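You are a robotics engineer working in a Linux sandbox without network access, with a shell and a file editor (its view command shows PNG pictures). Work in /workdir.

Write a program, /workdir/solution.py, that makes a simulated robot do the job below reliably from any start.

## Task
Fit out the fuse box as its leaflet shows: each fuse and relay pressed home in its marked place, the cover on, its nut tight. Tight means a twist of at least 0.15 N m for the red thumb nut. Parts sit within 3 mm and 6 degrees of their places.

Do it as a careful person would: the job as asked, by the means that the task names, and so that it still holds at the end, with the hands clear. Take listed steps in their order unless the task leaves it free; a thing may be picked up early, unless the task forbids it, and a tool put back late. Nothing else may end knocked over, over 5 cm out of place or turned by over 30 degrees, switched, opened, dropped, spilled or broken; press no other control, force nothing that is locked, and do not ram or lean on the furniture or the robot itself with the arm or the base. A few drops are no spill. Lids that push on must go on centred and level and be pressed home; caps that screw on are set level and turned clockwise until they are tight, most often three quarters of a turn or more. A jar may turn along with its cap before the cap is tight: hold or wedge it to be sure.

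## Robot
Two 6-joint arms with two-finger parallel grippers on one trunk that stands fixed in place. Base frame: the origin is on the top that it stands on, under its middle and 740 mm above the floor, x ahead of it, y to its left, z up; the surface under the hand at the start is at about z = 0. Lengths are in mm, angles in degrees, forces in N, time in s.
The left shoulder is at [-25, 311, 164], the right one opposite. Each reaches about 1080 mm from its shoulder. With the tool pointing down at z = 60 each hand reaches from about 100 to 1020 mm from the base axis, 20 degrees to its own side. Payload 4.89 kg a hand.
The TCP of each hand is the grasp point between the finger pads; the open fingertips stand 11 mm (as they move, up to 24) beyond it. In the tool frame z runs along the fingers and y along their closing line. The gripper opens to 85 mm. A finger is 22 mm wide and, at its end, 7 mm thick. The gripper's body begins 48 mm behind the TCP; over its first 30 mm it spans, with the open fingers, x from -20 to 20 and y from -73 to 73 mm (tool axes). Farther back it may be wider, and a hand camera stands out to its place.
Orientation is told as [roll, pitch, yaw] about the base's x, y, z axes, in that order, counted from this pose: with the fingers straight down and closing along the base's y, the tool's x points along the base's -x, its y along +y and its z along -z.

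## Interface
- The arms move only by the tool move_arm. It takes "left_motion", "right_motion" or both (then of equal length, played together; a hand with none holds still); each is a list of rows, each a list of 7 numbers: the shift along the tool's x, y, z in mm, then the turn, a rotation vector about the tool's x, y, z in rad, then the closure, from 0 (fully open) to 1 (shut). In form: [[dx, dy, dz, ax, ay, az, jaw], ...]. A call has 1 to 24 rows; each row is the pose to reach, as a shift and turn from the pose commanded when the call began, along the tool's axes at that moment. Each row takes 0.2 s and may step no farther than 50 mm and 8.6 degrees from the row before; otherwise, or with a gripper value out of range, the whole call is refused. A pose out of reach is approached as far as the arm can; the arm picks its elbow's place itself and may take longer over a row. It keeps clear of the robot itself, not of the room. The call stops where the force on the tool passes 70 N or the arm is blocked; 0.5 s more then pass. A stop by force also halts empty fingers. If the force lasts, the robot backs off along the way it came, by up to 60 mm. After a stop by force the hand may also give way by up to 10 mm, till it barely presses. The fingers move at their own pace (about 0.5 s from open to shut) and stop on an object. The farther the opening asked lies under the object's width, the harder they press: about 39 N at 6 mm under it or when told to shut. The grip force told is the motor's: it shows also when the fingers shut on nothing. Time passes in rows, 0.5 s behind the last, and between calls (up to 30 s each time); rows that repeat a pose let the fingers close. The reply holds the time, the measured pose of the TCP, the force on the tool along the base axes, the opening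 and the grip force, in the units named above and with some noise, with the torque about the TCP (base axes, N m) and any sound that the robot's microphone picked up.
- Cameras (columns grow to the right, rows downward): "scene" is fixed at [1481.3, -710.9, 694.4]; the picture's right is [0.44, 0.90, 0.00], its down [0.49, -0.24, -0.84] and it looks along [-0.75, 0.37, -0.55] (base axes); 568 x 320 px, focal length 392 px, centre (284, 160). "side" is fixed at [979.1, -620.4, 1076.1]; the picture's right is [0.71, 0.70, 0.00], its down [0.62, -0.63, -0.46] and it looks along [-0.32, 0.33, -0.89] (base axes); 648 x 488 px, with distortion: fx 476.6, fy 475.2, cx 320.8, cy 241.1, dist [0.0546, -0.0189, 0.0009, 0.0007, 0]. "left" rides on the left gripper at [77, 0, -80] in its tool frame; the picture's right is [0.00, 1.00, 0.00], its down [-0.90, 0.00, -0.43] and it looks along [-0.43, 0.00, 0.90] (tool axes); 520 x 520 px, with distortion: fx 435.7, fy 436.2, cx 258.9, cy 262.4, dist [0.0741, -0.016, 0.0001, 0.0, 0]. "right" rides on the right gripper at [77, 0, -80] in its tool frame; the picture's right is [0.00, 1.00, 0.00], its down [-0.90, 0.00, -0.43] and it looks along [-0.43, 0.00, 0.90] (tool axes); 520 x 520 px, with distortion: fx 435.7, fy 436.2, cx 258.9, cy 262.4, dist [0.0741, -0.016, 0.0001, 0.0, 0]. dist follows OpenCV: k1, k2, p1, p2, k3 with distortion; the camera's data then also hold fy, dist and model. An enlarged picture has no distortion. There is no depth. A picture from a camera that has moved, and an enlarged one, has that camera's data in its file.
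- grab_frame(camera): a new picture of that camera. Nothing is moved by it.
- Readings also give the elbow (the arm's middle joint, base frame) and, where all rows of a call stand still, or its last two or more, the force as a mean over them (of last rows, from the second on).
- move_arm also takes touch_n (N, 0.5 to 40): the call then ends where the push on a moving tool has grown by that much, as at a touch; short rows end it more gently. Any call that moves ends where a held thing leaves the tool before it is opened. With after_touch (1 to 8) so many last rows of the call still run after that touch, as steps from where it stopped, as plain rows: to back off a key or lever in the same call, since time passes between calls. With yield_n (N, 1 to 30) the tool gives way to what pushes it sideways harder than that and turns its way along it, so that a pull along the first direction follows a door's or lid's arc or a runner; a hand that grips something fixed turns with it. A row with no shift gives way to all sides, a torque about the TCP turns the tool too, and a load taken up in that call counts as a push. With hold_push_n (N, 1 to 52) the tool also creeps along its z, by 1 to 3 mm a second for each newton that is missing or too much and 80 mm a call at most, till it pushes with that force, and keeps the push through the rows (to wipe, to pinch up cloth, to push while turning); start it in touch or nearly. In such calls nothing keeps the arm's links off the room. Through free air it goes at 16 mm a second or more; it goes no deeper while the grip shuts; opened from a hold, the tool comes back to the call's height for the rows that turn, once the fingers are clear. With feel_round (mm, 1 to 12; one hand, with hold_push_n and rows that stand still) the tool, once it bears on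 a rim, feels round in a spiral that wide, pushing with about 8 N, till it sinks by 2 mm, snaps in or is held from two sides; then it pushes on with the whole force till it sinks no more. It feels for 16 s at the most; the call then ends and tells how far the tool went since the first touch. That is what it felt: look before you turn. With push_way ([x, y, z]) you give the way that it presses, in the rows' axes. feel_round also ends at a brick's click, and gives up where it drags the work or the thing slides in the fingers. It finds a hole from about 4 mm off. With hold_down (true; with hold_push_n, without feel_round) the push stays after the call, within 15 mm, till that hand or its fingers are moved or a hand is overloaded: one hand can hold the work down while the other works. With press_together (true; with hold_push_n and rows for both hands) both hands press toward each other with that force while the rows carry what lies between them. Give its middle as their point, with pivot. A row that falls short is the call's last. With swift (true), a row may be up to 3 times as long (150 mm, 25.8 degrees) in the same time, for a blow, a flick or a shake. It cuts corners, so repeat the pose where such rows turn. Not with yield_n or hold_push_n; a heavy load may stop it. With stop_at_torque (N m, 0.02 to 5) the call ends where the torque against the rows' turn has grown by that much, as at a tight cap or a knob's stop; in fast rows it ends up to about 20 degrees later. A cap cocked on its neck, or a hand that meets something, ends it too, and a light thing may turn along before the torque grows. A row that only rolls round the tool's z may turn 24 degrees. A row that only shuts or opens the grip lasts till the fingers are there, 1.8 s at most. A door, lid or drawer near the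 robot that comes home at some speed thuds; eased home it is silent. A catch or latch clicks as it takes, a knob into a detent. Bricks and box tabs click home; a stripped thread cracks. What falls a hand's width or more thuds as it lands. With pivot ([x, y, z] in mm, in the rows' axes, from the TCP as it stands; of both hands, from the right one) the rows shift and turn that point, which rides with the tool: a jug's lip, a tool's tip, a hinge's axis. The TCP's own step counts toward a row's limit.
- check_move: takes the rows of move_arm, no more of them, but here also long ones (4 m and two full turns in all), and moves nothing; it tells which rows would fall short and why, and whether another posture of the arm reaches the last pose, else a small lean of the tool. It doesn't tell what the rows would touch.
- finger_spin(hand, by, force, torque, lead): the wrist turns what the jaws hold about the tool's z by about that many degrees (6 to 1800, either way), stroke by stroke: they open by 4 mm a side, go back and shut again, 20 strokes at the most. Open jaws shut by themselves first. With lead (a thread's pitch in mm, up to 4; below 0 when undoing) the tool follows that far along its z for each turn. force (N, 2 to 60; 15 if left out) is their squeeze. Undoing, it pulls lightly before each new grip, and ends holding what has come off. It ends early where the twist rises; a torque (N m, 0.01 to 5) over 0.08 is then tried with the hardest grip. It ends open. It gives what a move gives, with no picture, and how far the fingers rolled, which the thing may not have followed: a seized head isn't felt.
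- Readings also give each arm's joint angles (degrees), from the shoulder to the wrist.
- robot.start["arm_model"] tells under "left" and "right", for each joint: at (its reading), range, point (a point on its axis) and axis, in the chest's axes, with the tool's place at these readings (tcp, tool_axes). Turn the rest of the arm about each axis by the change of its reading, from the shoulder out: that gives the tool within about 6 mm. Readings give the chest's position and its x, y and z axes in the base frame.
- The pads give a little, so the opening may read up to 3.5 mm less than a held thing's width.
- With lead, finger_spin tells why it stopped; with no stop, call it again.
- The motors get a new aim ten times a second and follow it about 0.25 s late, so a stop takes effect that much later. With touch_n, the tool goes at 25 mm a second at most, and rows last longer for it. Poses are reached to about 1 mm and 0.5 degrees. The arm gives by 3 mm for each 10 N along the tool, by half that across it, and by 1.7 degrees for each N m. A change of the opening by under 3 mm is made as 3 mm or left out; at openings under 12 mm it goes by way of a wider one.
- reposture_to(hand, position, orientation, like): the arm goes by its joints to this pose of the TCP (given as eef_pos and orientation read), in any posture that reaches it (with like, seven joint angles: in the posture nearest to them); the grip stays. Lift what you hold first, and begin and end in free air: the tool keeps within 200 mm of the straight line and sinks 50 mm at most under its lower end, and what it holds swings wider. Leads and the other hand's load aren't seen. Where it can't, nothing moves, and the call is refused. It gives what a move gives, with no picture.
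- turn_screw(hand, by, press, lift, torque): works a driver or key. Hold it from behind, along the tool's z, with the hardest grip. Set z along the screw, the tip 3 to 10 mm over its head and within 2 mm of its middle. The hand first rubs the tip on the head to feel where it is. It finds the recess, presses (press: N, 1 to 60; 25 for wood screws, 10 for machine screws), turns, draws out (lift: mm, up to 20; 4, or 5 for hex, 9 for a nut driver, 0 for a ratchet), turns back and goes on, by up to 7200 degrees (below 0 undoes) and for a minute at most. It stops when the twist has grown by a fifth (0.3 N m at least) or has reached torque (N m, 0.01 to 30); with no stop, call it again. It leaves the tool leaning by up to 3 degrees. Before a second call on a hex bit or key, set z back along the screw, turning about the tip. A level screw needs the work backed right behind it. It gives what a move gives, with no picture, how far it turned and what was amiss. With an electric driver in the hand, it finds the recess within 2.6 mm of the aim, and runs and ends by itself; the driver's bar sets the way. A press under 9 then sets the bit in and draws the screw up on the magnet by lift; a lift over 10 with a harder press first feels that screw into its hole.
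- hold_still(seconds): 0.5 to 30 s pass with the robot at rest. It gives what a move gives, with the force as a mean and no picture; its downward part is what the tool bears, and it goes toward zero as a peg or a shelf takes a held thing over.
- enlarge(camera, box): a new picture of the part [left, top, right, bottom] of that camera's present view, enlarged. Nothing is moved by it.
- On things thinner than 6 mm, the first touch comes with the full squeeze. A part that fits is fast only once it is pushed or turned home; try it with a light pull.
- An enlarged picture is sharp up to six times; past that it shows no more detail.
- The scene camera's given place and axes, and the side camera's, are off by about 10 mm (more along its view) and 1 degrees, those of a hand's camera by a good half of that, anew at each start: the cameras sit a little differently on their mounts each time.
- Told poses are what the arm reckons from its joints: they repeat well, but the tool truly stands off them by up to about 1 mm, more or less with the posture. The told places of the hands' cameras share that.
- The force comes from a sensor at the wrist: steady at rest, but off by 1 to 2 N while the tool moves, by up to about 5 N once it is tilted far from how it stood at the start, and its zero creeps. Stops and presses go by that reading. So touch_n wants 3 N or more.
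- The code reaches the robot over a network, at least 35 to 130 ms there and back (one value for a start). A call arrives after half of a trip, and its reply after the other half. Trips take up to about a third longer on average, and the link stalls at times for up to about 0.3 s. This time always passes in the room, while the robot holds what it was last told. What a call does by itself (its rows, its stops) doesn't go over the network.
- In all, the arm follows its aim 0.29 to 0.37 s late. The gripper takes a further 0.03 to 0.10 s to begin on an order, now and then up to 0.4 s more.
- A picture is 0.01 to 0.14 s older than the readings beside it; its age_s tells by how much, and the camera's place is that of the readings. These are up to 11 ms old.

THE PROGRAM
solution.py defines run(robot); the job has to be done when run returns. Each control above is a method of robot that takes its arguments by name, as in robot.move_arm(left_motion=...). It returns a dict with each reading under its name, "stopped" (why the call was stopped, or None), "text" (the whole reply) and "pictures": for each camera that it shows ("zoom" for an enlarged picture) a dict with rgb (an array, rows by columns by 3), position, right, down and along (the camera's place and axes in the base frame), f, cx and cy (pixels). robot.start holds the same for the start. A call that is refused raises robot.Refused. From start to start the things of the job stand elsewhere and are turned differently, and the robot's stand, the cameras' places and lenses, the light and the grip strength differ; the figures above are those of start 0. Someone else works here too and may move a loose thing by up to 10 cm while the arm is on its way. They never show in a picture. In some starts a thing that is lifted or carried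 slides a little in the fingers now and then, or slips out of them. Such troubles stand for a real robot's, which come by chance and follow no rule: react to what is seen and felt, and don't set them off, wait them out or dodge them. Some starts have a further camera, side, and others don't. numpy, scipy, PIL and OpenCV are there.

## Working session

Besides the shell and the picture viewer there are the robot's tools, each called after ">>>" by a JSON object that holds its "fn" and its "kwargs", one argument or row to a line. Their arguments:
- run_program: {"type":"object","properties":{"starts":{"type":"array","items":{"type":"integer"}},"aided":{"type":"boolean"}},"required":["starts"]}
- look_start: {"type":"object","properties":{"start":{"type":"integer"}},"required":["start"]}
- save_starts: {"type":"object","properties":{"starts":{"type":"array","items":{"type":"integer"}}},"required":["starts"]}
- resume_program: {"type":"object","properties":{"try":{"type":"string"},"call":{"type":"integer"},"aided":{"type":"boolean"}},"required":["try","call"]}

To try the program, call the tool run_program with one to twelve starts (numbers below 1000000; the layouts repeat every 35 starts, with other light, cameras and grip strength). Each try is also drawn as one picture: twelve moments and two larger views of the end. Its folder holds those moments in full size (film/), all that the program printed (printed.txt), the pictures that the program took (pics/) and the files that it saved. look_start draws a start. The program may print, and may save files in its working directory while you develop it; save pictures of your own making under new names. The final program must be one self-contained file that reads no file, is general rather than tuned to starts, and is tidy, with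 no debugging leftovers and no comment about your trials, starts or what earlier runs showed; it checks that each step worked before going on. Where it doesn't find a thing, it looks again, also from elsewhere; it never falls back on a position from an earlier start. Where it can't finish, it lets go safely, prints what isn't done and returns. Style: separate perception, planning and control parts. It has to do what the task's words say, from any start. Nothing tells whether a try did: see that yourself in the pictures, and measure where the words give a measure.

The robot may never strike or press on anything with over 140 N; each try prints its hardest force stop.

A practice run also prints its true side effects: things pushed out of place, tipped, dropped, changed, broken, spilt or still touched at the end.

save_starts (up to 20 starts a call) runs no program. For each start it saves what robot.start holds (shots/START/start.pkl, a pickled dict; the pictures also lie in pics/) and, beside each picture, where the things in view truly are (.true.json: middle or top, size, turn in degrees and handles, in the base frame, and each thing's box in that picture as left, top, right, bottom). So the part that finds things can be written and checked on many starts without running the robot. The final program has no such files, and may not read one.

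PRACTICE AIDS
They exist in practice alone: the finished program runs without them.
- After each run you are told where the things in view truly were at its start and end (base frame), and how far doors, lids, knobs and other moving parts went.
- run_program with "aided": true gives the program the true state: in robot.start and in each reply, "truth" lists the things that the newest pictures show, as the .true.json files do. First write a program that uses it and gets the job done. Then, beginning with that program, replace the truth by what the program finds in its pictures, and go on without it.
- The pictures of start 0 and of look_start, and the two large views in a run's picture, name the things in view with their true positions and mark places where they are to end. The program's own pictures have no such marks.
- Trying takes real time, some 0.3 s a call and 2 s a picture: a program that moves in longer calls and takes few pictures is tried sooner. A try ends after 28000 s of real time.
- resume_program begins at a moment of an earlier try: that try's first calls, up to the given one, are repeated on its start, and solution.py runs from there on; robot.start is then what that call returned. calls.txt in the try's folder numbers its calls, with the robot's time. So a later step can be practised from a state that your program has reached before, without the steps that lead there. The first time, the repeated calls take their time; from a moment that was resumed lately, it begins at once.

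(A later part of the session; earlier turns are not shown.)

```bash
cd /workdir && cat src/e_finding.py src/f_bench.py
```

```text
# ======================================================================
# Perception: finding the things
# ======================================================================


def learn_white(camera, matches):
    """Takes the bare deck beside the block's slots as the camera's neutral grey."""
    spots = lattice([-20, -12, 12, 20], [-4, 10, 20, 30], [DECK_TOP])
    readings = [probe(match.view.rgb, match.view.project(apply(match.frame, spots))[None])[0] for match in matches]
    readings = np.concatenate(readings).astype(float)
    camera.white = np.median(readings[readings.min(1) > 0], axis=0)


def locate_pattern(matches):
    """The flat pose of a slot pattern that was matched in one or more pictures."""
    model = np.concatenate([match.points for match in matches])
    seen = np.concatenate([match.view.on_level(match.pixels, match.points[0, 2]) for match in matches])[:, :2]
    yaw = yaw_of(align(model, seen)[0])
    return flat_pose(*(seen - apply(flat_pose(0, 0, yaw), model)[:, :2]).mean(0), yaw)


def drift(match, frame):
    """How far the matched slots are from where a pose of their pattern would put them."""
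    return norm(apply(locate_pattern([match]), match.points) - apply(frame, match.points), axis=1).mean()


def match_pads(views):
    """Finds the open hand's pads, whose edges stay put in all the pictures."""
    edges = np.float32(sum(layers(view, ("neutral",), 0.5)[1][..., 3] / 255 for view in views))
    points = np.linspace(PAD_EDGES[:, 0], PAD_EDGES[:, 1], 10).reshape(-1, 3)
    points = np.r_[points, points * (1, -1, 1)]
    view, shift = views[0], np.zeros(3)
    for blur, step in ((2.5, 1.0), (1.2, 0.4), (0.5, 0.12)):
        shifts = shift + step * lattice(*[np.arange(-5, 6)] * 3)
        pixels = view.project(apply(view.tool, points + shifts[:, None]))
        inside = np.all(abs(pixels - view.size / 2) < view.size / 2 - 6, axis=-1)
        best = np.argmax(np.sum(probe(cv2.GaussianBlur(edges, (0, 0), blur), pixels) * inside, axis=1) / inside.sum(1))
        shift = shifts[best]
    return Match(view, view.tool, points[::6], pixels[best, ::6])


def find_block(views, camera):
    """Finds the block by its slots, and with them the camera's mounting error and its grey."""
    matches = [match for match in (match_pattern(view, BLOCK_SLOTS) for view in views)
               if match and len(match.points) >= 14]
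    if len(matches) < 2:
        return None
    frame = calibrate(camera, matches)
    matches = matches_near(views, BLOCK_SLOTS, frame, 8)
    if len(matches) < 3:
        return None
    learn_white(camera, matches)
    calibrate(camera, matches)
    return calibrate(camera, matches, match_pads(views))


def refind_block(views, frame, seated):
    """Finds the block, with the parts that are home in it, round about its last pose; None if it isn't there."""
    def matches(trial):
        return matches_near(views, pattern, trial, 3)

    def slot_count(trial):
        return sum(len(match.points) for match in matches(trial))

    pattern, whole = free_slots(seated), AssemblyFit(seated, views)
    trials = [frame] + [match.frame for match in (match_pattern(view, pattern) for view in views) if match]
    if len(pattern.points) < 12:
        steps = lattice(np.arange(-120, 121, 12), np.arange(-120, 121, 12), [0], np.arange(-30, 31, 10))
        frames = pose(frame[:3, 3] + steps[:, :3], turn(steps[:, 3:] * Z) @ frame[:3, :3])
        trials += [whole.refine(trial, sliding(5, 4), 6.0, 1.5).frame
                   for trial in frames[np.argsort(-whole.rate(frames, 7.0))[:3]]]
    best = max((whole.refine(trial, sliding(1.5, 0.8), 2.0, 0.6) for trial in trials),
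               key=lambda sighting: sighting.rating + 0.02 * slot_count(sighting.frame))
    if slot_count(best.frame) >= 10:
        return locate_pattern(matches(best.frame))
    return best.frame if seated and best.rating > 0.3 else None


def free_slots(seated):
    """The pattern of the block's slots that no part covers."""
    covering = Solids(part.shape.at(part.seat)[0] for part in seated)
    return BLOCK_SLOTS._replace(points=BLOCK_SLOTS.points[covering.distance(BLOCK_SLOTS.points) > 1])


def slots_in_sight(view, pattern, frame, solids):
    """How many of a pattern's slots a picture should show plainly."""
    points, eye = apply(frame, pattern.points), view.pose()[:3, 3]
    ends = pattern.length / 2 * frame[:3, :3] @ turn(Z, pattern.direction) @ X
    plain = unit(eye - points)[:, 2] > 0.55
    for spots in (points - 1.3 * ends, points + 1.3 * ends):
        plain &= look_up(view, unhidden(view), spots)[1] & (Solids(solids).first_hit(eye, spots + Z) >= 1)
    return plain.sum()


def look_up(view, image, points):
    """An image's values at any number of points, and whether the fingers leave those in sight."""
    values, sight = (piecewise(lambda pixels: probe(layer, pixels[None])[0], view.project(points), 30000)
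                     for layer in (image, unhidden(view)))
    return values, sight > 0.9


def find_stand(views):
    """Finds the stand by its row of slots; its two pockets tell which way round and how far along."""
    def pocket_darkness(frame):
        depths = []
        for pocket in STAND_POCKETS:
            spots = apply(frame, pocket + np.array([[0, 0, 0], [22, 0, 0], [-20, 0, 0], [0, 24, 0], [0, -24, 0]]))
            looks = [look_up(view, balanced(view)[..., 0], spots) for view in views]
            seen = [1 - values[0] / np.median(values[1:]) for values, sight in looks if sight.all()]
            depths.append(np.clip(np.median(seen), 0, 0.35) if seen else 0)
        return sum(depths)

    matches = [match for match in (match_pattern(view, STAND_SLOTS) for view in views) if match]
    if not matches:
        return None
    row = max(matches, key=lambda match: len(match.points)).frame
    flipped = row @ flat_pose(2 * STAND_SLOTS.points[0, 0], 0, 180)
    frame = max((way @ flat_pose(0, shift, 0) for way in (row, flipped) for shift in (0, -40, 40)), key=pocket_darkness)
    matches = matches_near(views, STAND_SLOTS, frame, 3)
    return locate_pattern(matches) if matches and pocket_darkness(frame) > 0.2 else None


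def refind_stand(views, frame):
    """The stand's pose; its last one holds unless another one explains more slots. None if it isn't seen."""
    trials = [matches_near(views, STAND_SLOTS, trial, 3) for trial in (frame, find_stand(views)) if trial is not None]
    best = max(trials, key=lambda matches: sum(len(match.points) for match in matches))
    return locate_pattern(best) if best else None


def intrusion(shape, frame, solids):
    """How deep the shape's body would reach into other solids or the table."""
    points = apply(frame, shape.faces[shape.face_stuff == 0, 0])
    return -min(solids.distance(points).min(), points[:, 2].min())


class TableMap:
    """A plan of the table: where bare wood was seen, and where only other things were."""
    STEP = 4.0

    def __init__(self, views, region):
        self.views, self.corner = views, np.array(region[0], float)
        xs, ys = (np.arange(low, high, self.STEP) for low, high in zip(*region))
        self.places, self.size = lattice(xs, ys, [0]), (len(xs), len(ys))
        looks = [look_up(view, likeness(view, "wood"), self.places) for view in views]
        self.wood, self.sight = np.array([values > 0.5 for values, _ in looks]), np.array([sight for _, sight in looks])
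        self.votes = (self.wood & self.sight).sum(0)
        self.bare = self.opened(self.votes > 0.45 * self.sight.sum(0), 2)
        paper = [np.prod(look_up(view, likeness(view, "neutral"), self.places), axis=0) > 0.5 for view in views]
        self.paper = np.any(paper, axis=0)

    def opened(self, mask, width):
        return cv2.morphologyEx(np.uint8(mask).reshape(self.size), cv2.MORPH_OPEN, np.ones((width, width))).ravel() > 0

    def patches(self, mask, least_area):
        count, labels = cv2.connectedComponents(np.uint8(mask).reshape(self.size))
        patches = [np.flatnonzero(labels == index) for index in range(1, count)]
        return [patch for patch in patches if len(patch) * self.STEP ** 2 > least_area]

    def outline(self):
        """The table's edges. To the left, where the leaflets hide it, it goes on past the other arm."""
        wood = np.float32(self.places[np.concatenate(self.patches(self.opened(self.bare, 7), 6000)), :2])
        return cv2.convexHull(cv2.boxPoints(cv2.minAreaRect(np.r_[wood, wood + np.float32((0, 600))])))

    def easels(self, known, reader):
        """The leaflets: rectangles that show no wood, with wood along their visible edges. They face their reader."""
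        taken, depth = Solids(known).distance(self.places) < 1, depth_within(self.outline(), self.places)
        covered = self.paper & ~self.bare & ~taken & (depth > 0)
        free = taken | (self.bare & ~self.paper & (self.votes > 1)) | (depth < -40)
        half = EASEL.body.half[:2]
        inner = lattice(cells(half[0], 30), cells(half[1], 30), [0])
        rim = np.array([point for point, _, _ in surface_samples(EASEL.body, 20)[0] if point[2] > 0.5])
        outward = np.c_[np.trunc(rim[:, :2] / (half - 1)), np.zeros(len(rim))]

        def rate(trials, reach):
            frames = np.float32(pose(trials * (1, 1, 0), turn(trials[:, 2:] * Z)))

            def values(mask, points):
                cell = (apply(frames, np.float32(points))[..., :2] - np.float32(self.corner)) / self.STEP
                return probe(np.float32(mask).reshape(self.size), cell[..., ::-1])
            return (np.sum(values(covered, rim - reach * outward) * values(self.bare, rim + reach * outward), axis=1)
                    - values(free, inner).sum(1))

        found, (low, high) = [], (self.places.min(0), self.places.max(0))
        coarse = lattice(np.arange(low[0], high[0], 20), np.arange(low[1], high[1] + 150, 20), np.arange(0, 180, 10))
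        while len(found) < 3:
            ratings = piecewise(lambda trials: rate(trials, 16), coarse, 2000)
            options = []
            for trial in coarse[np.argsort(-ratings)[:6]]:
                for reach in (10, 6, 4):
                    trials = trial + lattice(*[np.arange(-3, 4)] * 3) * reach * (0.6, 0.6, 0.15)
                    rated = rate(trials, reach)
                    trial = trials[rated > rated.max() - 0.3].mean(0)
                options.append((rated.max(), *trial))
            rating, *trial = max(options)
            if rating < 9:
                break
            ways = [flat_pose(*trial) @ flat_pose(0, 0, way) for way in (0, 180)]
            found.append(max(ways, key=lambda way: (way[:3, 3] - reader) @ way[:3, 1]))
            footprint = Solids(EASEL.at(found[-1])[:1]).distance(self.places) < 1
            free, covered = free | footprint, covered & ~footprint
        return found

    def clutter(self, known):
        """A box round each large thing on the table that is not among the known solids and can't be the cover.
        What looks like paper is taken to be as tall as a leaflet."""
        solids, strange = Solids(known), np.zeros(len(self.places), bool)
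        open_table = (depth_within(self.outline(), self.places) > 10) & ~self.bare
        for view, sight in zip(self.views, self.sight):
            sight = sight & open_table & (look_up(view, view.rgb[..., 1], self.places)[0] < 245)
            strange[sight] |= solids.first_hit(view.pose()[:3, 3], self.places[sight], -6.0) >= 1
        boxes = []
        for patch in self.patches(self.opened(strange, 5), 2500):
            middle, size, yaw = cv2.minAreaRect(np.float32(self.places[patch, :2]))
            papery = self.paper[patch].mean() > 0.6
            if not papery or max(size) > 230:
                half = np.array([*size, 270 if papery else 60]) / 2
                boxes.append(Solid(flat_pose(*middle, yaw, half[2]), half, None, False))
        return boxes


def depth_within(outline, places):
    """How far inside a convex outline each place is."""
    corners = outline[:, 0]
    inward = unit(np.roll(corners, -1, axis=0) - corners)[:, ::-1] * (-1, 1)
    return np.min(places[:, :2] @ inward.T - np.sum(corners * inward, axis=1), axis=1)


def likely_spots(part, views, bench, region, count):
    """Places in a region of the table where the pictures show a patch of the part's colour."""
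    xs, ys = (np.arange(low, high, 4.0) for low, high in zip(*region))
    places, solids = lattice(xs, ys, [0]), Solids(bench.solids()[1:])
    possible = (depth_within(bench.outline, places) > -12) & (Solids(bench.scenery).height(places) < 9)
    top = {"fuse": 9, "relay": 26, "nut": 14, "cover": 65}[part.kind]
    places[:, 2] = np.minimum(solids.height(places), KNOB_TOP) + top
    looks = [look_up(view, likeness(view, part.shape.body.stuff), places) for view in views]
    values, sight = np.array(looks).swapaxes(0, 1)
    for view, plain, alike in zip(views, sight, (values * sight > 0.2) & possible):
        plain[alike] = solids.first_hit(view.pose()[:3, 3], places[alike], 1.0) >= 1
    shown = np.float32((values * sight).sum(0) / (sight.sum(0) + 0.7)).reshape(len(xs), len(ys))
    patches = cv2.blur(shown, (5, 5)) - 0.8 * cv2.blur(shown, (15, 15))
    peaks = np.flatnonzero(((patches == cv2.dilate(patches, np.ones((7, 7)))) & (patches > 0.08)).ravel() & possible)
    return places[peaks[np.argsort(-patches.ravel()[peaks])[:count]]]


def resting_poses(part, place, levels, sockets):
    """Poses in which the part could rest with its body over `place`, in one group for each way of resting."""
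    for level, (axes, height) in itertools.product(levels, RESTS[part.kind]):
        rest = pose((*-(axes @ part.shape.middle)[:2], level + height), axes)
        upright = abs(axes[2, 2]) > 0.9
        yaws = [0] if upright and part.kind == "nut" else np.arange(0, 180 if upright else 360, 15)
        trials = lattice(place[0] + np.array([-6, -2, 2, 6]), place[1] + np.array([-6, -2, 2, 6]), [0], yaws)
        yield pose(trials[:, :3], turn(trials[:, 3:] * Z)) @ rest
    for socket in sockets:
        if norm(socket[:2, 3] - place[:2]) < 18:
            yield pose(lattice([-2, 0, 2], [-2, 0, 2], [0])) @ socket


def best_views(views, point, count, blockers):
    """The views that show a point largest."""
    def size(view):
        pixel = view.project(point[None])
        clear = blockers.first_hit(view.pose()[:3, 3], point[None] + 8 * Z, 1.0)[0] >= 1
        inside = np.all(abs(pixel - view.size / 2) < view.size / 2 - 12 * view.scale(point))
        return view.scale(point) * clear * inside * probe(unhidden(view), pixel[None])[0, 0]
    sizes = np.array([size(view) for view in views])
    return [views[index] for index in np.argsort(-sizes)[:count] if sizes[index] > 0]


def fit_part(part, views, place, bench):
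    """The part's best pose near a place, whichever way it rests there."""
    others = bench.solids()[1:]
    solids = Solids(others)
    views = best_views(views, place, 4, solids)
    if not views:
        return None
    ring = place + lattice([-9, 0, 9], [-9, 0, 9], [0])
    levels = {level for level in np.round(solids.height(ring)) if level < 85}
    fit = Fit(part.shape, views[:3], others)
    rough = []
    for frames in resting_poses(part, place, levels, bench.sockets(part)):
        ratings = fit.rate(frames, 3.0)
        frame = frames[ratings.argmax()]
        if intrusion(part.shape, frame, solids) < 6:
            in_sight = Fit(part.shape, views[:3], others).note_hidden(frame)
            rough.append(Sighting(frame, in_sight.rate(frame[None], 3.0)[0]))
    rough.sort(key=lambda sighting: -sighting.rating)
    fit = Fit(part.shape, views, others)
    fine = [fit.refine(frame, sliding(2.5, 7), 2.5, 0.8) for frame, rating in rough[:4]
            if rating > max(0.3, rough[0].rating - 0.3)]
    level = tilted = max(fine, key=lambda sighting: sighting.rating, default=Sighting(None, 0))
    if len(views) > 1 and part is LID:
        tilted = fit_askew_cover(fit, place)
    elif len(views) > 1 and fine:
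        tilted = fit.refine(level.frame, floating(2.0, 7), 2.0, 0.8)
        if difference(level.frame, tilted.frame)[1] < 4 or intrusion(part.shape, tilted.frame, solids) < -3:
            tilted = level
    best = tilted if tilted.rating > level.rating + 0.08 else level
    return best if best.rating > 0 and intrusion(part.shape, best.frame, solids) < 3 else None


def fit_askew_cover(fit, place):
    """The cover's pose wherever it is propped up: its knob is found first, then the box round it."""
    knob = Fit(KNOB, fit.views, fit.others)
    frames = pose(lattice(*[np.arange(-30, 31, 6) + middle for middle in place[:2]], np.arange(0, 60, 6)))
    frame = knob.refine(frames[knob.rate(frames, 4.0).argmax()], floating(4, 12)[:5], 4.0, 1.0).frame
    frames = frame @ pose(axes=turn(np.arange(0, 180, 4)[:, None] * Z))
    return fit.refine(frames[fit.note_hidden(frame).rate(frames, 4.0).argmax()], floating(1.5, 4), 4.0, 0.8)


def sightings_of(part, views, bench, region):
    """Poses in a region that could be the part's, the likeliest first."""
    count = 12 if part.shape.body.stuff in ("pale", "dark") else 6        # greys have more look-alikes than colours
    fits = [fit_part(part, views, place, bench) for place in likely_spots(part, views, bench, region, count)]
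    sightings = [Sighting(frame, rating - bench.doubt_at(part.shape.middle_at(frame)))
                 for frame, rating in filter(None, fits)]
    return sorted(sightings, key=lambda sighting: -sighting.rating)


def find_parts(parts, views, bench, region):
    """Sightings of the parts in a region, by name. A thing counts as the part that it looks most like."""
    candidates = [(part, sighting) for part in parts for sighting in sightings_of(part, views, bench, region)
                  if sighting.rating > least_rating(part)]
    found, taken = {}, []
    for part, sighting in sorted(candidates, key=lambda candidate: -candidate[1].rating):
        if part.name not in found and intrusion(part.shape, sighting.frame, Solids(taken)) < 3:
            found[part.name] = sighting
            taken += part.shape.at(sighting.frame)
    return found


def least_rating(part):
    return 0.65 if part.shape.body.stuff == "dark" else 0.8


def refit_part(part, frame, view, others):
    """The pose of a resting part in a close picture, starting from where it was thought to be."""
    fit = Fit(part.shape, [view], others)
    upright = abs(frame[2, 2]) > 0.9
    angle = {"nut": 0 if upright else 6, "cover": 1.5}.get(part.kind, 5)
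    return fit.refine(frame, sliding(2.0, angle), 2.5, 0.6)


def is_home(part, seat, views, others):
    """Whether the pictures show the part in its seat. The cover is there unless it is seen better some way off."""
    fit = Fit(part.shape, views, others)
    rating = fit.refine(seat, sliding(0.5, 1), 1.2, 0.8).rating
    if part is not LID:
        return rating > least_rating(part) - 0.3
    askew = fit_askew_cover(fit, seat[:3, 3])
    offset = inv(seat) @ askew.frame
    close = norm(COVER.middle_at(offset) - COVER.middle) < 5 and angle_between(offset[:3, 2], Z) < 3.5
    return close or rating > max(askew.rating - 0.05, 0.6)
# ======================================================================
# Perception: what is known about the bench
# ======================================================================


class Bench:
    """Where everything is believed to be."""

    def __init__(self):
        self.fixtures = {}            # the poses of the "block" and the "stand"
        self.scenery = []             # solids of things that have no part in the job
        self.outline = None           # of the table's top
        self.places = {}              # poses of the parts that lie about, by name
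        self.seated = []              # parts that are home
        self.doubted = set()          # fixtures that may not be where they are believed to be
        self.stopovers = {part.name: [] for part in PARTS}      # points at which each part has been put down
        self.empty_grips = []         # points at which the fingers didn't find what the pictures showed

    def doubt_at(self, point):
        """How much less a sighting counts far from the block, or where one has proved false."""
        remote = ramp(norm(point - self.fixtures["block"][:3, 3]), 450, 550)
        return 0.25 * remote + 0.15 * min(sum(norm(point - other) < 8 for other in self.empty_grips), 3)

    def sockets(self, part):
        """The poses in which a part can stand in a fixture's slots, or on the stud."""
        return ([self.fixtures["stand"] @ place for place in RACKS[part.kind]]
                + [raised(self.fixtures["block"] @ other.seat, height) for other in PARTS
                   if other.kind == part.kind and other not in self.seated for height in PROUD[part.kind]])

    def loose_solids(self, without=None):
        return [solid for part in PARTS if part is not without and part.name in self.places
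                for solid in part.shape.at(self.places[part.name])]

    def block_solids(self, without=None):
        block = self.fixtures["block"]
        return BLOCK.at(block) + [solid for part in self.seated if part is not without
                                  for solid in part.shape.at(block @ part.seat) if solid.stuff != "neutral"]

    def solids(self, without=None):
        """Everything that is in the way, but for one part."""
        stand = STAND.at(self.fixtures["stand"]) if "stand" in self.fixtures else []
        block = self.block_solids(without) if "block" in self.fixtures else []
        return [TABLE] + self.scenery + stand + block + self.loose_solids(without)
```

View /workdir/runs/034_start7004/film.png

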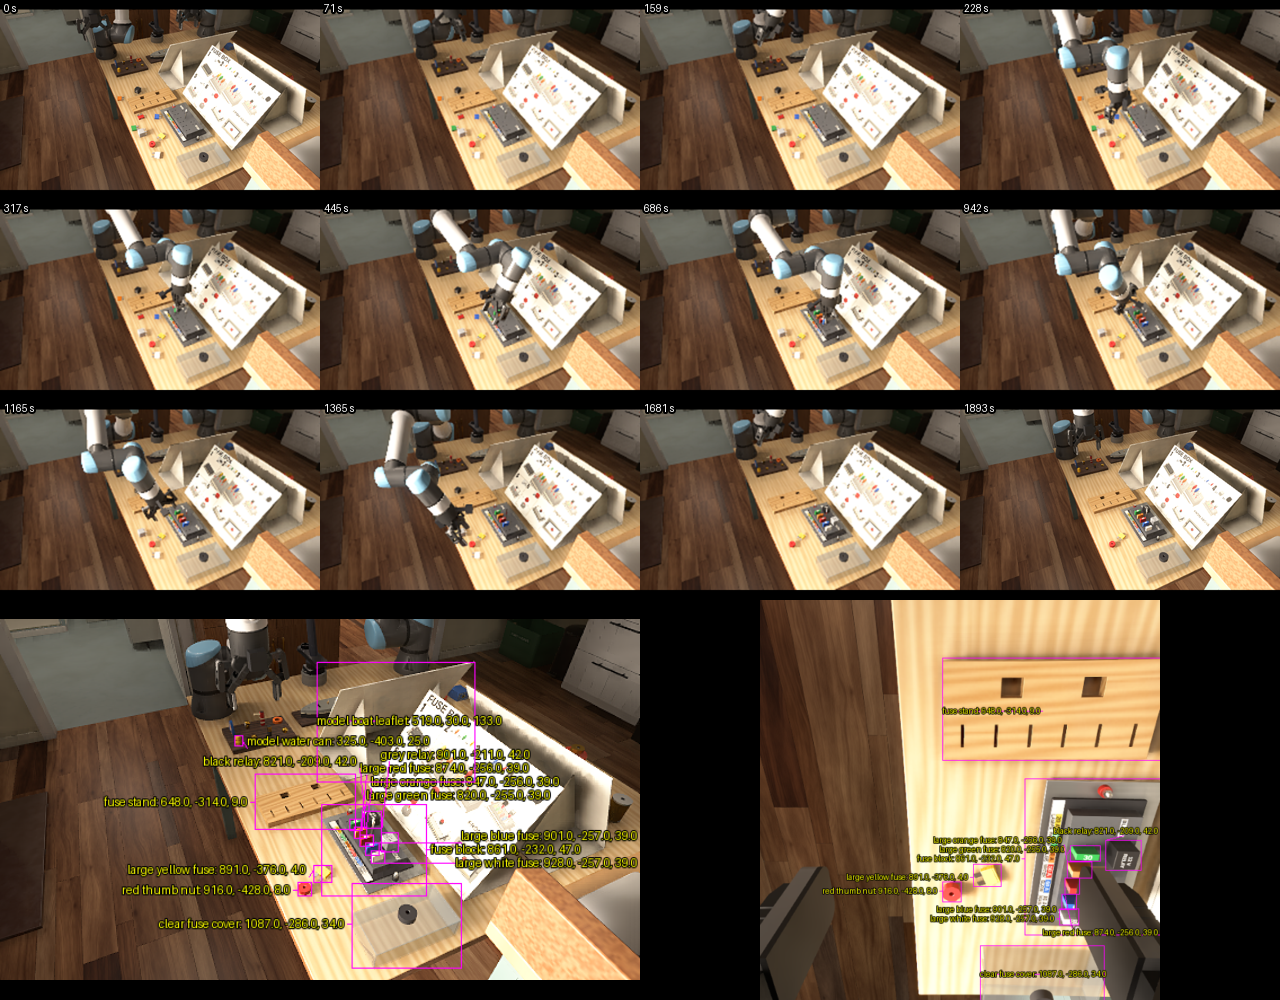

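>>> {"fn": "save_starts", "kwargs": {
  "starts": [7004]
}}

```text
shots/7004: start.pkl, pics/000_scene.true.json, pics/000_right.true.json, pics/000_left.true.json, pics/000_side.true.json
```

```bash
cd /workdir && cat src/c_camera.py; sed -n 1,200p src/d_fitting.py | grep -n "class Fit" ; cat dev/lb.py; cat dev.sh; ls; find . -name '*_right.png' | sed 's#/[^/]*$##' | sort | uniq -c | sort -rn | head -8; find . -name '*.pk*' -size +200k | head -30
```

```text
# ======================================================================
# Perception: pictures, slot patterns and the camera's calibration
# ======================================================================


class Camera:
    """What is learnt about the hand camera during a run."""

    def __init__(self):
        self.error = np.zeros(6)      # its true place on the mount: shift, then turn
        self.white = np.ones(3)       # its reading of a neutral grey

    @staticmethod
    def correction(error):
        return pose(error[:3], turn(error[3:]))


class View:
    """One picture of the hand camera, free of distortion."""

    def __init__(self, picture, tool, gap, camera, load=()):
        self.tool, self.camera = tool, camera
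        self.hand = carried(tool, finger_solids(gap) + list(load))
        self.focal = np.array([picture["f"], picture.get("fy", picture["f"])], float)
        self.centre = np.array([picture["cx"], picture["cy"]], float) - 0.5
        self.rgb = np.ascontiguousarray(picture["rgb"])
        self.size = np.array(self.rgb.shape[1::-1])
        self.filled = np.ones(self.rgb.shape[:2], bool)
        if picture.get("dist") is not None:
            matrix = np.array([[self.focal[0], 0, self.centre[0]], [0, self.focal[1], self.centre[1]], [0, 0, 1]])
            u, v = cv2.initUndistortRectifyMap(matrix, np.array(picture["dist"], float), None, matrix,
                                               self.rgb.shape[1::-1], cv2.CV_32FC1)
            self.rgb = cv2.remap(self.rgb, u, v, cv2.INTER_LINEAR, borderMode=cv2.BORDER_REPLICATE)
            self.filled = (u >= 0) & (v >= 0) & (u <= self.size[0] - 1) & (v <= self.size[1] - 1)
        axes = Rotation.from_matrix(np.array([picture[key] for key in ("right", "down", "along")], float).T)
        self.told = pose(picture["position"], axes.as_matrix())

    def pose(self, error=None):
        return self.told @ Camera.correction(self.camera.error if error is None else error)

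    def project(self, points, error=None):
        frame = self.pose(error)
        local = (points - frame[:3, 3]) @ frame[:3, :3]
        return local[..., :2] / np.maximum(local[..., 2:], 1.0) * self.focal + self.centre

    def on_level(self, pixels, height):
        """Where the rays through the pixels meet the level plane at that height."""
        frame = self.pose()
        rays = np.c_[(pixels - self.centre) / self.focal, np.ones(len(pixels))] @ frame[:3, :3].T
        return frame[:3, 3] + rays * (height - frame[2, 3]) / np.minimum(rays[:, 2:], -0.05)

    def scale(self, point=None):
        """Pixels per mm at a point, or at the table in the middle of the picture."""
        if point is None:
            point = self.on_level(self.size[None] / 2, 0.0)[0]
        frame = self.pose()
        return self.focal[0] / max((point - frame[:3, 3]) @ frame[:3, 2], 50.0)


def slot_marks(view, pattern):
    """Dark marks shaped like the pattern's slots: pixels, places on its level, directions."""
    grey = cv2.cvtColor(view.rgb, cv2.COLOR_RGB2GRAY).astype(np.float32)
    scale = view.scale()
    grey = cv2.GaussianBlur(grey, (0, 0), max(0.6, 0.25 * scale))
    reach = 2 * int(1.3 * pattern.width * scale + 2) + 1
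    ground = cv2.morphologyEx(grey, cv2.MORPH_CLOSE, cv2.getStructuringElement(cv2.MORPH_ELLIPSE, (reach, reach)))
    dark = (ground - grey) / (ground + 4)
    count, labels, stats, _ = cv2.connectedComponentsWithStats((dark > 0.24).astype(np.uint8))
    marks = []
    for index in range(1, count):
        left, top, width, height, area = stats[index]
        if area < 8 or min(left, top, view.size[0] - left - width, view.size[1] - top - height) < 3:
            continue
        window = np.s_[top:top + height, left:left + width]
        rows, columns = np.nonzero(labels[window] == index)
        weights = dark[window][rows, columns] - 0.2
        pixels = np.c_[columns + left, rows + top].astype(float)
        places = view.on_level(pixels, pattern.points[0, 2])[:, :2]
        variances, axes = np.linalg.eigh(np.cov(places.T, aweights=weights))
        across, along = np.sqrt(12 * np.maximum(variances, 0))
        if 0.5 < along / pattern.length < 1.3 and across < min(2 * pattern.width, 0.65 * along):
            marks.append([*np.average(pixels, 0, weights), *np.average(places, 0, weights),
                          np.degrees(np.arctan2(axes[1, 1], axes[0, 1]))])
    marks = np.array(marks).reshape(-1, 5)
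    return marks[:, :2], marks[:, 2:4], marks[:, 4]


def align(model, seen):
    """The flat pose and the scale that best lay the model's points on the seen ones."""
    a, b = model[:, :2] @ (1, 1j), seen @ (1, 1j)
    factor = np.vdot(a - a.mean(), b - b.mean()) / norm(a - a.mean()) ** 2
    shift = b.mean() - factor * a.mean()
    return flat_pose(shift.real, shift.imag, np.angle(factor, deg=True)), abs(factor)


Match = namedtuple("Match", "view frame points pixels")


def match_pattern(view, pattern, near=None):
    """The best laying of a slot pattern on a picture (close to `near`, if given), or None."""
    if len(pattern.points) < 3:
        return None
    pixels, places, directions = slot_marks(view, pattern)
    best = None
    for yaw in np.arange(0, 360, 2.0) if near is None else yaw_of(near) + np.array([0, -2, 2, -4, 4]):
        fitting = np.flatnonzero(abs((directions - yaw - pattern.direction + 90) % 180 - 90) < 18)
        if len(fitting) < 3:
            continue
        origins = (places[fitting, None] - apply(flat_pose(0, 0, yaw), pattern.points)[:, :2]).reshape(-1, 2)
        tree = cKDTree(origins)
        votes = tree.query_ball_point(origins, 5.0, return_length=True)
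        if near is not None:
            votes[norm(origins - near[:2, 3], axis=1) > 9] = 0
        if votes.max() >= (3 if best is None else len(best[0]) + 1):
            marks, slots = np.divmod(tree.query_ball_point(origins[votes.argmax()], 5.0), len(pattern.points))
            best = fitting[marks], slots
    if best is None or len(set(best[1])) < 3:
        return None
    marks, slots = best
    for limit in (3.5, 2.5, 1.5):
        frame, scale = align(pattern.points[slots], places[marks])
        misses, nearest = cKDTree(places).query(apply(frame, pattern.points * scale)[:, :2])
        slots = np.flatnonzero(misses < limit)
        marks = nearest[slots]
        if len(slots) < 3 or abs(scale - 1) > 0.1:
            return None
    return Match(view, frame, pattern.points[slots], pixels[marks])


def matches_near(views, pattern, frame, least):
    matches = [match_pattern(view, pattern, frame) for view in views]
    return [match for match in matches if match and len(match.points) >= least]


def calibrate(camera, matches, pads=None):
    """Fits the camera's mounting error to a pattern seen from several sides, and to the pads; gives its pose."""
    def miss(match, frame, error):
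        return (match.view.project(apply(frame, match.points), error) - match.pixels).ravel()

    def misses(values):
        error, frame = values[:6], flat_pose(*values[6:])
        return np.concatenate([error[:3] / 30, error[3:] / 3, values[9:] / 2]
                              + ([miss(pads, pads.frame, error)] if pads else [])
                              + [miss(match, frame, error) / match.view.scale() for match in matches])

    first = max(matches, key=lambda match: len(match.points)).frame
    start = np.r_[camera.error, first[:2, 3], yaw_of(first), 0]
    values = least_squares(misses, start, loss="soft_l1", f_scale=0.3, x_scale="jac").x
    camera.error = values[:6]
    return flat_pose(*values[6:9])
91:class Fit:
import sys,pickle,os,time
os.environ['OMP_NUM_THREADS']='1';os.environ['OPENBLAS_NUM_THREADS']='1'
_f='/tmp/sol_%d.py'%os.getpid(); os.system('cd /workdir; ./build.sh '+_f)
exec(compile(open(_f).read(),_f,'exec'))
np.set_printoptions(suppress=True,precision=2,linewidth=200)
PN={p.name:p for p in PARTS}
TN={p.name:{'fuse':'large '+p.name,'relay':p.name,'cover':'clear fuse cover','nut':'red thumb nut'}[p.kind] for p in PARTS}
def load(run):
    import glob
    f=glob.glob('/workdir/runs/%s*/log.pkl'%run)[0]; d=pickle.load(open(f,'rb'))
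    if d['log'] is None:
        d['log']=[]; g=open(f.replace('log.pkl','pics.pkl'),'rb')
        while g.peek(1): d['log'].append(pickle.load(g))
    return d['log'],d['events']
def camera_of(ev):
    c=Camera(); c.error=ev['state']['error']; c.white=ev['state']['white']; return c
def bench_of(ev):
    s=ev['state']; b=Bench(); b.fixtures=dict(s['fixtures']); b.scenery=[Solid(*o) for o in s['scenery']]; b.outline=s['outline']; b.places=dict(s['places']); b.seated=[PN[n] for n in s['seated']]; return b
def view_of(log,i,cam): return View(log[i]["pic"],log[i]["tool"],log[i]["gap"],cam,[Solid(*o) for o in log[i].get("load",[])])
def draw(view,items,point=None,size=70,out=520,base=None):
    img=view.rgb if base is None else base
    if point is None: o=np.zeros(2); k=out/view.size[0]
    else:
        c=view.project(point[None])[0]; h=size/2*view.scale(point); o=c-h; k=out/(2*h)
    M=np.array([[k,0,-o[0]*k],[0,k,-o[1]*k]]); im=cv2.warpAffine(img,M,(out,out),flags=cv2.INTER_CUBIC)
    for solids,col in items:
        for s in solids:
            if s.round:
                a=np.linspace(0,2*np.pi,40)
                for z in(-1,1):
                    P=apply(s.frame,np.c_[np.cos(a),np.sin(a),0*a+z]*s.half); p=(view.project(P)-o)*k
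                    cv2.polylines(im,[np.int32(p*16)],False,col,1,cv2.LINE_AA,4)
                continue
            C=lattice(*[(-1,1)]*3); p=(view.project(apply(s.frame,C*s.half))-o)*k
            for i in range(8):
                for j in range(i):
                    if abs(C[i]-C[j]).sum()==2: cv2.line(im,tuple(np.int32(np.clip(p[i],-3000,3000)*16).tolist()),tuple(np.int32(np.clip(p[j],-3000,3000)*16).tolist()),col,1,cv2.LINE_AA,4)
    return im
def save(ims,cols=3,name='/workdir/v/t.png'):
    ims=list(ims); 
    while len(ims)%cols: ims.append(np.zeros_like(ims[0]))
    cv2.imwrite(name,np.vstack([np.hstack(ims[i:i+cols]) for i in range(0,len(ims),cols)])[...,::-1])
def grey(a): return np.uint8(np.clip(a,0,1)*255)[...,None].repeat(3,2)
def views_from_pics(run,cam,gap=85.3):
    import glob,json
    from PIL import Image
    V=[]
    for f in sorted(glob.glob('/workdir/runs/%s/pics/*_right.png'%run)):
        if '/000_' in f: continue
        p=json.load(open(f[:-4]+'.json')); p['rgb']=np.array(Image.open(f).convert('RGB'))
        C=pose(p['position'],np.array([p['right'],p['down'],p['along']]).T)
        M=pose(CAMERA_PLACE,np.array([Y,np.cross(Y,unit(CAMERA_AXIS)),unit(CAMERA_AXIS)]).T*[1,-1,1])
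        if np.linalg.det(M[:3,:3])<0: M[:3,1]*=-1
        V.append(View(p,C@inv(M),gap,cam))
    return V
def surveys(pattern='0'):
    import glob
    for d in sorted(glob.glob('/workdir/runs/%s*'%pattern)):
        name=d.split('/')[-1]; cam=Camera()
        if name.startswith('008'):
            if not os.path.exists(d+'/log.pkl'): continue
            L=pickle.load(open(d+'/log.pkl','rb')); V=[View(l['pic'],pose(l['p'],l['R']),l['gap'],cam) for l in L['log'][:8]]
            T={x['name']:x for x in (L['truth'] if isinstance(L['truth'],list) else L['truth'].values())}
        elif name=='020_start2': V=views_from_pics(name,cam)[:9]; T={}
        elif name>='020' and os.path.exists(d+'/log.pkl'):
            log,E=load(name); V=[view_of(log,i,cam) for i in range(9)]; T=E[0]['truth']
        else: continue
        yield name,V,cam,T
#!/bin/bash
cd /workdir; ./build.sh && cat dev/sol.py dev/wrap.py > solution.py && (cd /tmp && python3 -c "import sys; sys.path.insert(0,'/workdir'); import solution") && echo built
build.sh
dev
dev.sh
last.sh
mont.py
pics
runs
shots
solution.py
src
start0
survey.py
survey.txt
tile.py
v
      1 ./start0/pics
      1 ./shots/9/pics
      1 ./shots/8/pics
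      1 ./shots/7004/pics
      1 ./shots/7/pics
      1 ./shots/6/pics
      1 ./shots/5/pics
      1 ./shots/4/pics
./shots/3/start.pkl
./shots/23/start.pkl
./shots/33/start.pkl
./shots/8/start.pkl
./shots/5/start.pkl
./shots/17/start.pkl
./shots/26/start.pkl
./shots/27/start.pkl
./shots/21/start.pkl
./shots/9/start.pkl
./shots/2/start.pkl
./shots/11/start.pkl
./shots/25/start.pkl
./shots/13/start.pkl
./shots/6/start.pkl
./shots/14/start.pkl
./shots/19/start.pkl
./shots/29/start.pkl
./shots/30/start.pkl
./shots/24/start.pkl
./shots/7/start.pkl
./shots/0/start.pkl
./shots/31/start.pkl
./shots/22/start.pkl
./shots/20/start.pkl
./shots/10/start.pkl
./shots/18/start.pkl
./shots/7004/start.pkl
./shots/15/start.pkl
./shots/32/start.pkl
```

```bash
cd /workdir && cat src/d_fitting.py; ls -la runs/*/log.pkl runs/*/pics.pkl 2>/dev/null | awk '{print $5,$9}' | tail -70 | tr '\n' ';'; grep -n -A22 "^def fuse_shape" src/b_shapes.py
```

```text
# ======================================================================
# Perception: fitting shapes to pictures
# ======================================================================

# Shares of red, green and blue in the things' colours under white light, and how much gloss can wash each one out.
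HUES = {"yellow": ((0.50, 0.42, 0.08), 0.45), "orange": ((0.58, 0.32, 0.10), 0.35), "red": ((0.66, 0.18, 0.16), 0.45),
        "green": ((0.19, 0.55, 0.26), 0.5), "blue": ((0.16, 0.29, 0.55), 0.5), "grey": ((0.335, 0.335, 0.33), 0),
        "wood": ((0.415, 0.342, 0.243), 0), "floor": ((0.51, 0.30, 0.19), 0)}


def ramp(values, zero, one):
    return np.clip((values - zero) / (one - zero), 0, 1)


@lru_cache(4)
def balanced(view):
    """The picture in units of the block's grey."""
    return cv2.GaussianBlur((view.rgb / view.camera.white).astype(np.float32), (0, 0), 0.7) + 0.04


def hue_shares(view):
    """For each hue, the share that it has in each pixel. Overexposed channels count as brighter than they read."""
    colours = balanced(view) * (1 + 0.1 * ramp(np.float32(view.rgb), 246, 255))
    tints, fits = colours / colours.sum(-1, keepdims=True) - 1 / 3, []
    for hue, gloss in HUES.values():
        full = np.float32(hue) - 1 / 3
        strength = np.clip(tints @ full / (full @ full), 1 - gloss, 1 + gloss / 4)
        fits.append(np.exp(-np.square(tints - strength[..., None] * full).sum(-1) / (2 * 0.032 ** 2)))
    total = sum(fits) + 1e-8
    return {name: fit / total for name, fit in zip(HUES, fits)}


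@lru_cache(12)
def likenesses(view):
    """How much each pixel looks like each stuff, from 0 to 255."""
    shares, (red, green, blue) = hue_shares(view), balanced(view).transpose(2, 0, 1)
    light = (red + green + blue) / 3
    warmth, redness = (red - blue) / (3 * light), (red - green) / np.maximum(green - blue, 0.01)
    plain = shares["grey"] + shares["wood"]
    surroundings = cv2.morphologyEx(light, cv2.MORPH_CLOSE, np.ones([2 * int(25 * view.scale()) + 1] * 2))
    alike = {name: shares[name] * ramp(light, 0.2, 0.45) for name, (_, gloss) in HUES.items() if gloss}
    alike["wood"] = ((plain + shares["floor"]) * ramp(warmth, 0.06, 0.1)
                     * ramp(redness, 1.3, 1.0) * ramp(light, 0.4, 0.6))
    alike["tinted"] = plain * ramp(warmth, 0.15, 0.09)
    alike["dark"] = (plain * ramp(warmth, 0.19, 0.11)
                     * np.maximum(ramp(light, 0.95, 0.7), ramp(light / surroundings, 0.65, 0.45)))
    alike["neutral"] = plain * ramp(warmth, 0.12, 0.05)
    alike["pale"] = alike["neutral"] * ramp(light, 0.75, 1.1)
    return {stuff: np.uint8(255 * image + 0.5) for stuff, image in alike.items()}


def likeness(view, stuff):
    return likenesses(view)[stuff] / np.float32(255)


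@lru_cache(12)
def unhidden(view):
    """1 where the picture shows the room, 0 where it shows the fingers, their load or nothing."""
    mask = view.filled.astype(np.uint8)
    for solid in view.hand:
        corners = apply(solid.frame, lattice(*[(-half - 1, half + 1) for half in solid.half]))
        cv2.fillConvexPoly(mask, cv2.convexHull(np.int32(np.clip(view.project(corners), -9999, 9999))), 0)
    return mask


@lru_cache(8)
def tones_of(view, gain, blur):
    """Brightness and two hues, which step at edges, and how rough they are at each pixel; all times 255."""
    red, green, blue = np.log(balanced(view)).transpose(2, 0, 1)
    tones = np.dstack([(red + green + blue) / 3, gain * (red - blue), gain * (green - (red + blue) / 2)])
    tones = cv2.GaussianBlur(np.float32(tones), (0, 0), blur)
    slope = 2 * blur * np.hypot(*norm(np.gradient(tones, axis=(0, 1)), axis=-1))
    return np.int16(255 * tones), np.uint8(255 * slope / (slope + 0.15) + 0.5)


@lru_cache(24)
def layers(view, stuffs, blur):
    """Two images to probe, times 255: the tones; and the stuffs' likeness, the visible area and the roughness."""
    tones, roughness = tones_of(view, 5.0 if "tinted" in stuffs else 1.5, blur)
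    marks = np.dstack([likenesses(view)[stuffs[0]], likenesses(view)[stuffs[-1]], 255 * unhidden(view), roughness])
    return tones, cv2.GaussianBlur(marks, (0, 0), blur)


def probe(image, pixels):
    return np.float32(cv2.remap(image, np.float32(pixels), None, cv2.INTER_LINEAR, borderValue=0))


Sighting = namedtuple("Sighting", "frame rating")


class Fit:
    """Rates poses of a shape by how well its faces and edges agree with some pictures."""
    UNSEEN = np.array([[0], [0.6], [0], [0], [0]])      # what each term of the rating counts where nothing of it shows

    def __init__(self, shape, views, others=()):
        self.shape, self.views, self.others = shape, views, list(others)
        self.in_sight = [(1, 1)] * len(views)

    def note_hidden(self, frame):
        """Leaves out the samples that other solids hide while the shape is near this pose."""
        own = [solid for solid in self.shape.at(frame) if solid.stuff not in ("tinted", None)]
        solids = Solids(self.others + own)
        self.in_sight = [[solids.first_hit(view.pose()[:3, 3], apply(frame, samples[:, 0]), 0.7) >= 1
                          for samples in (self.shape.rims, self.shape.faces)] for view in self.views]
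        return self

    def rate(self, frames, reach):
        """A rating up to about 2.5 for each pose; edges are felt over `reach` mm."""
        if len(frames) > 400:
            return piecewise(lambda piece: self.rate(piece, reach), frames, 400)
        sums = sum(self.tally(frames, reach, view, *sight) for view, sight in zip(self.views, self.in_sight))
        body, second, rough, outside, edges = (sums[0::2] + 3 * self.UNSEEN) / (sums[1::2] + 3)
        return np.sqrt(body) * (0.3 + 2.0 * edges) + 0.4 * second - 0.7 * outside - 0.6 * rough

    def tally(self, frames, reach, view, rim_sight, face_sight):
        """One picture's weighted sums, and their weights, for each term of the rating."""
        shape, eye = self.shape, view.pose()
        local = np.float32(inv(eye) @ frames)
        eyes = np.float32(apply(inv(frames), eye[None, :3, 3])[:, 0])
        span = max(1.0, reach * view.scale(shape.middle_at(frames[0])))
        tones, marks = layers(view, tuple(shape.stuffs), 2 ** round(np.log2(0.5 * span)))

        def pixels(points):
            spots = apply(local, points)
            return spots[..., :2] / np.maximum(spots[..., 2:], 1) * np.float32(view.focal) + np.float32(view.centre)

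        def facing(points, normals):
            return np.float32(eyes @ normals.T > np.sum(points * normals, -1))

        points, normals = shape.faces.transpose(1, 0, 2)
        seen = probe(marks, pixels(points)) / 255
        upward = np.maximum(frames[:, 2, :3] @ normals.T, 0)
        weights = facing(points, normals) * face_sight * seen[..., 2] * (0.25 + 0.75 * upward)
        terms = [(seen[..., index], weights * (shape.face_stuff == index)) for index in (0, 1)]
        terms.append((seen[..., 3], terms[0][1]))

        points, first, second = shape.rims.transpose(1, 0, 2)
        middles = pixels(points)
        along = pixels(points + np.cross(first, second)) - middles
        across = along[..., ::-1] * np.float32((-span, span)) / (norm(along, axis=-1, keepdims=True) + 1e-6)
        first_seen, second_seen = facing(points, first), facing(points, second)
        outline = first_seen - second_seen
        across *= np.where(outline == 0, np.float32(1), outline)[..., None]
        beyond = probe(marks, middles + across) / 255
        step = norm(probe(tones, middles + across) - probe(tones, middles - across), axis=-1) / 255
        weights = rim_sight * (beyond[..., 2] > 0.9)
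        overflow = np.where(shape.rim_stuff == 0, beyond[..., 0], beyond[..., 1])
        terms.append((overflow, weights * abs(outline) * shape.stand_free(eyes)))
        terms.append((step / (step + 0.3), weights * (abs(outline) + 0.5 * first_seen * second_seen)))
        return np.array([total for values, weights in terms for total in ((values * weights).sum(1), weights.sum(1))])

    def refine(self, frame, freedoms, reach, finest):
        """The best pose near `frame`. Each freedom is a shift and a turn, of a likely size."""
        random = np.random.default_rng(0)
        count = len(freedoms)
        pivot = self.shape.middle_at(frame)

        def moved(amounts):
            steps = amounts @ freedoms
            return pose(pivot + steps[..., :3], turn(steps[..., 3:])) @ pose(-pivot) @ frame

        mean, scatter = np.zeros(count), np.eye(count)
        for number, width in enumerate(np.geomspace(reach, finest, 5 + count)):
            if number % 3 == 0:
                self.note_hidden(moved(mean))
            trials = random.multivariate_normal(mean, scatter, 30 * count + 10)
            best = trials[np.argsort(-self.rate(moved(trials), width))[:3 * count + 3]]
            mean = best.mean(0)
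            scatter = (0.3 * scatter + 0.7 * np.cov(best.T).reshape(count, count)
                       + np.eye(count) * (0.1 * width / reach) ** 2)
        return Sighting(moved(mean), float(self.rate(moved(mean)[None], finest)[0]))


class AssemblyFit(Fit):
    """Rates poses of the block together with the parts that are home in it."""

    def __init__(self, parts, views, others=()):
        super().__init__(BLOCK, views, others)
        self.members = [(Fit(BLOCK, views), pose())] + [(Fit(part.shape, views), part.seat) for part in parts]

    def note_hidden(self, frame):
        for fit, seat in self.members:
            fit.others = self.others + [solid for other, place in self.members if other is not fit
                                        for solid in other.shape.at(frame @ place) if solid.stuff != "tinted"]
            fit.note_hidden(frame @ seat)

    def ratings(self, frames, reach):
        return np.array([fit.rate(frames @ seat, reach) for fit, seat in self.members])

    def rate(self, frames, reach):
        return self.ratings(frames, reach).mean(0)


def sliding(shift, angle):
    """The freedoms of a thing on a level top."""
    return np.diag([shift, shift, 0, 0, 0, angle])[[0, 1, 5]]


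def floating(shift, angle):
    return np.diag([shift] * 3 + [angle] * 3)
9770178 runs/004_start0/log.pkl;16235716 runs/006_start0/log.pkl;6526873 runs/007_start0/log.pkl;19406708 runs/008_start35/log.pkl;19406753 runs/008_start36/log.pkl;20220940 runs/008_start37/log.pkl;19406728 runs/008_start38/log.pkl;19402652 runs/008_start39/log.pkl;19403225 runs/008_start40/log.pkl;19402936 runs/008_start41/log.pkl;21035127 runs/008_start42/log.pkl;19403090 runs/008_start43/log.pkl;20220949 runs/008_start44/log.pkl;19406732 runs/008_start46/log.pkl;11915062 runs/009_start0/log.pkl;6632132 runs/010_start0/log.pkl;14773204 runs/011_start0/log.pkl;26864796 runs/013_start0/log.pkl;9776098 runs/016_start0/log.pkl;9777341 runs/016_start1/log.pkl;28535695 runs/017_start1/log.pkl;38433998 runs/021_start2/log.pkl;39258590 runs/021_start4/log.pkl;38442215 runs/022_start7/log.pkl;267818 runs/027_start15/log.pkl;275826 runs/027_start16/log.pkl;295640 runs/027_start17/log.pkl;299508 runs/027_start23/log.pkl;267745 runs/027_start25/log.pkl;392952 runs/027_start26/log.pkl;3374273 runs/027_start27/log.pkl;310754 runs/027_start47/log.pkl;269298 runs/027_start49/log.pkl;252980 runs/027_start80/log.pkl;265978 runs/028_start28/log.pkl;268503 runs/028_start29/log.pkl;261108 runs/028_start30/log.pkl;406355 runs/028_start31/log.pkl;223660 runs/028_start32/log.pkl;38273451 runs/028_start32/pics.pkl;291083 runs/028_start33/log.pkl;263149 runs/028_start34/log.pkl;278932 runs/028_start54/log.pkl;231805 runs/028_start55/log.pkl;287641 runs/028_start56/log.pkl;239844 runs/028_start61/log.pkl;39904003 runs/028_start61/pics.pkl;308139 runs/028_start62/log.pkl;131:def fuse_shape(colour):
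132-    blades = [box(around(0, 1.6), around(y, 8), (-11.5, 0), "neutral") for y in (-8, 8)]
133-    number = box(around(0, 9.2), around(0, 13), (22, 22.4))
134-    return Shape([box(around(0, 9.2), around(0, 29), (0, 22), colour), number] + blades, 4.0)
135-
136-
137-def relay_shape(colour):
138-    blades = [box(around(x, 1.2), around(y, 6.3), (-10.5, 0), "neutral") for x in (-8.5, 8.5) for y in (-8, 8)]
139-    lettering = box(around(0, 25), around(0, 18), (26, 26.4))
140-    return Shape([box(around(0, 27.8), around(0, 27.8), (0, 26), colour), lettering] + blades, 4.0)
141-
142-
143-def easel_shape():
144-    """A leaflet: a base plate, a board that leans back from its front edge, and the struts behind."""
145-    board = box(around(0, 420), (0, 306), (-3, 0), "neutral")
146-    board = board._replace(frame=pose((0, -96.5, 0), turn(X, 60)) @ board.frame)
147-    struts = [box(around(0, 300), (-20, 96), (1, 90)), box(around(0, 300), (10, 75), (90, 180))]
148-    return Shape([box(around(0, 420), around(0, 193), (0, 1), "neutral"), board] + struts, 20.0)
149-
150-
151-SHOULDER_TOP, DECK_TOP, COVER_TOP, KNOB_TOP, STUD_TOP = 15.0, 34.0, 68.0, 81.0, 93.0     # levels of the fuse box
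152-STAND_TOP = 18.0
153-FUSE_X, FUSE_Y = 27.0 * (np.arange(6) - 2.5), -24.0
```

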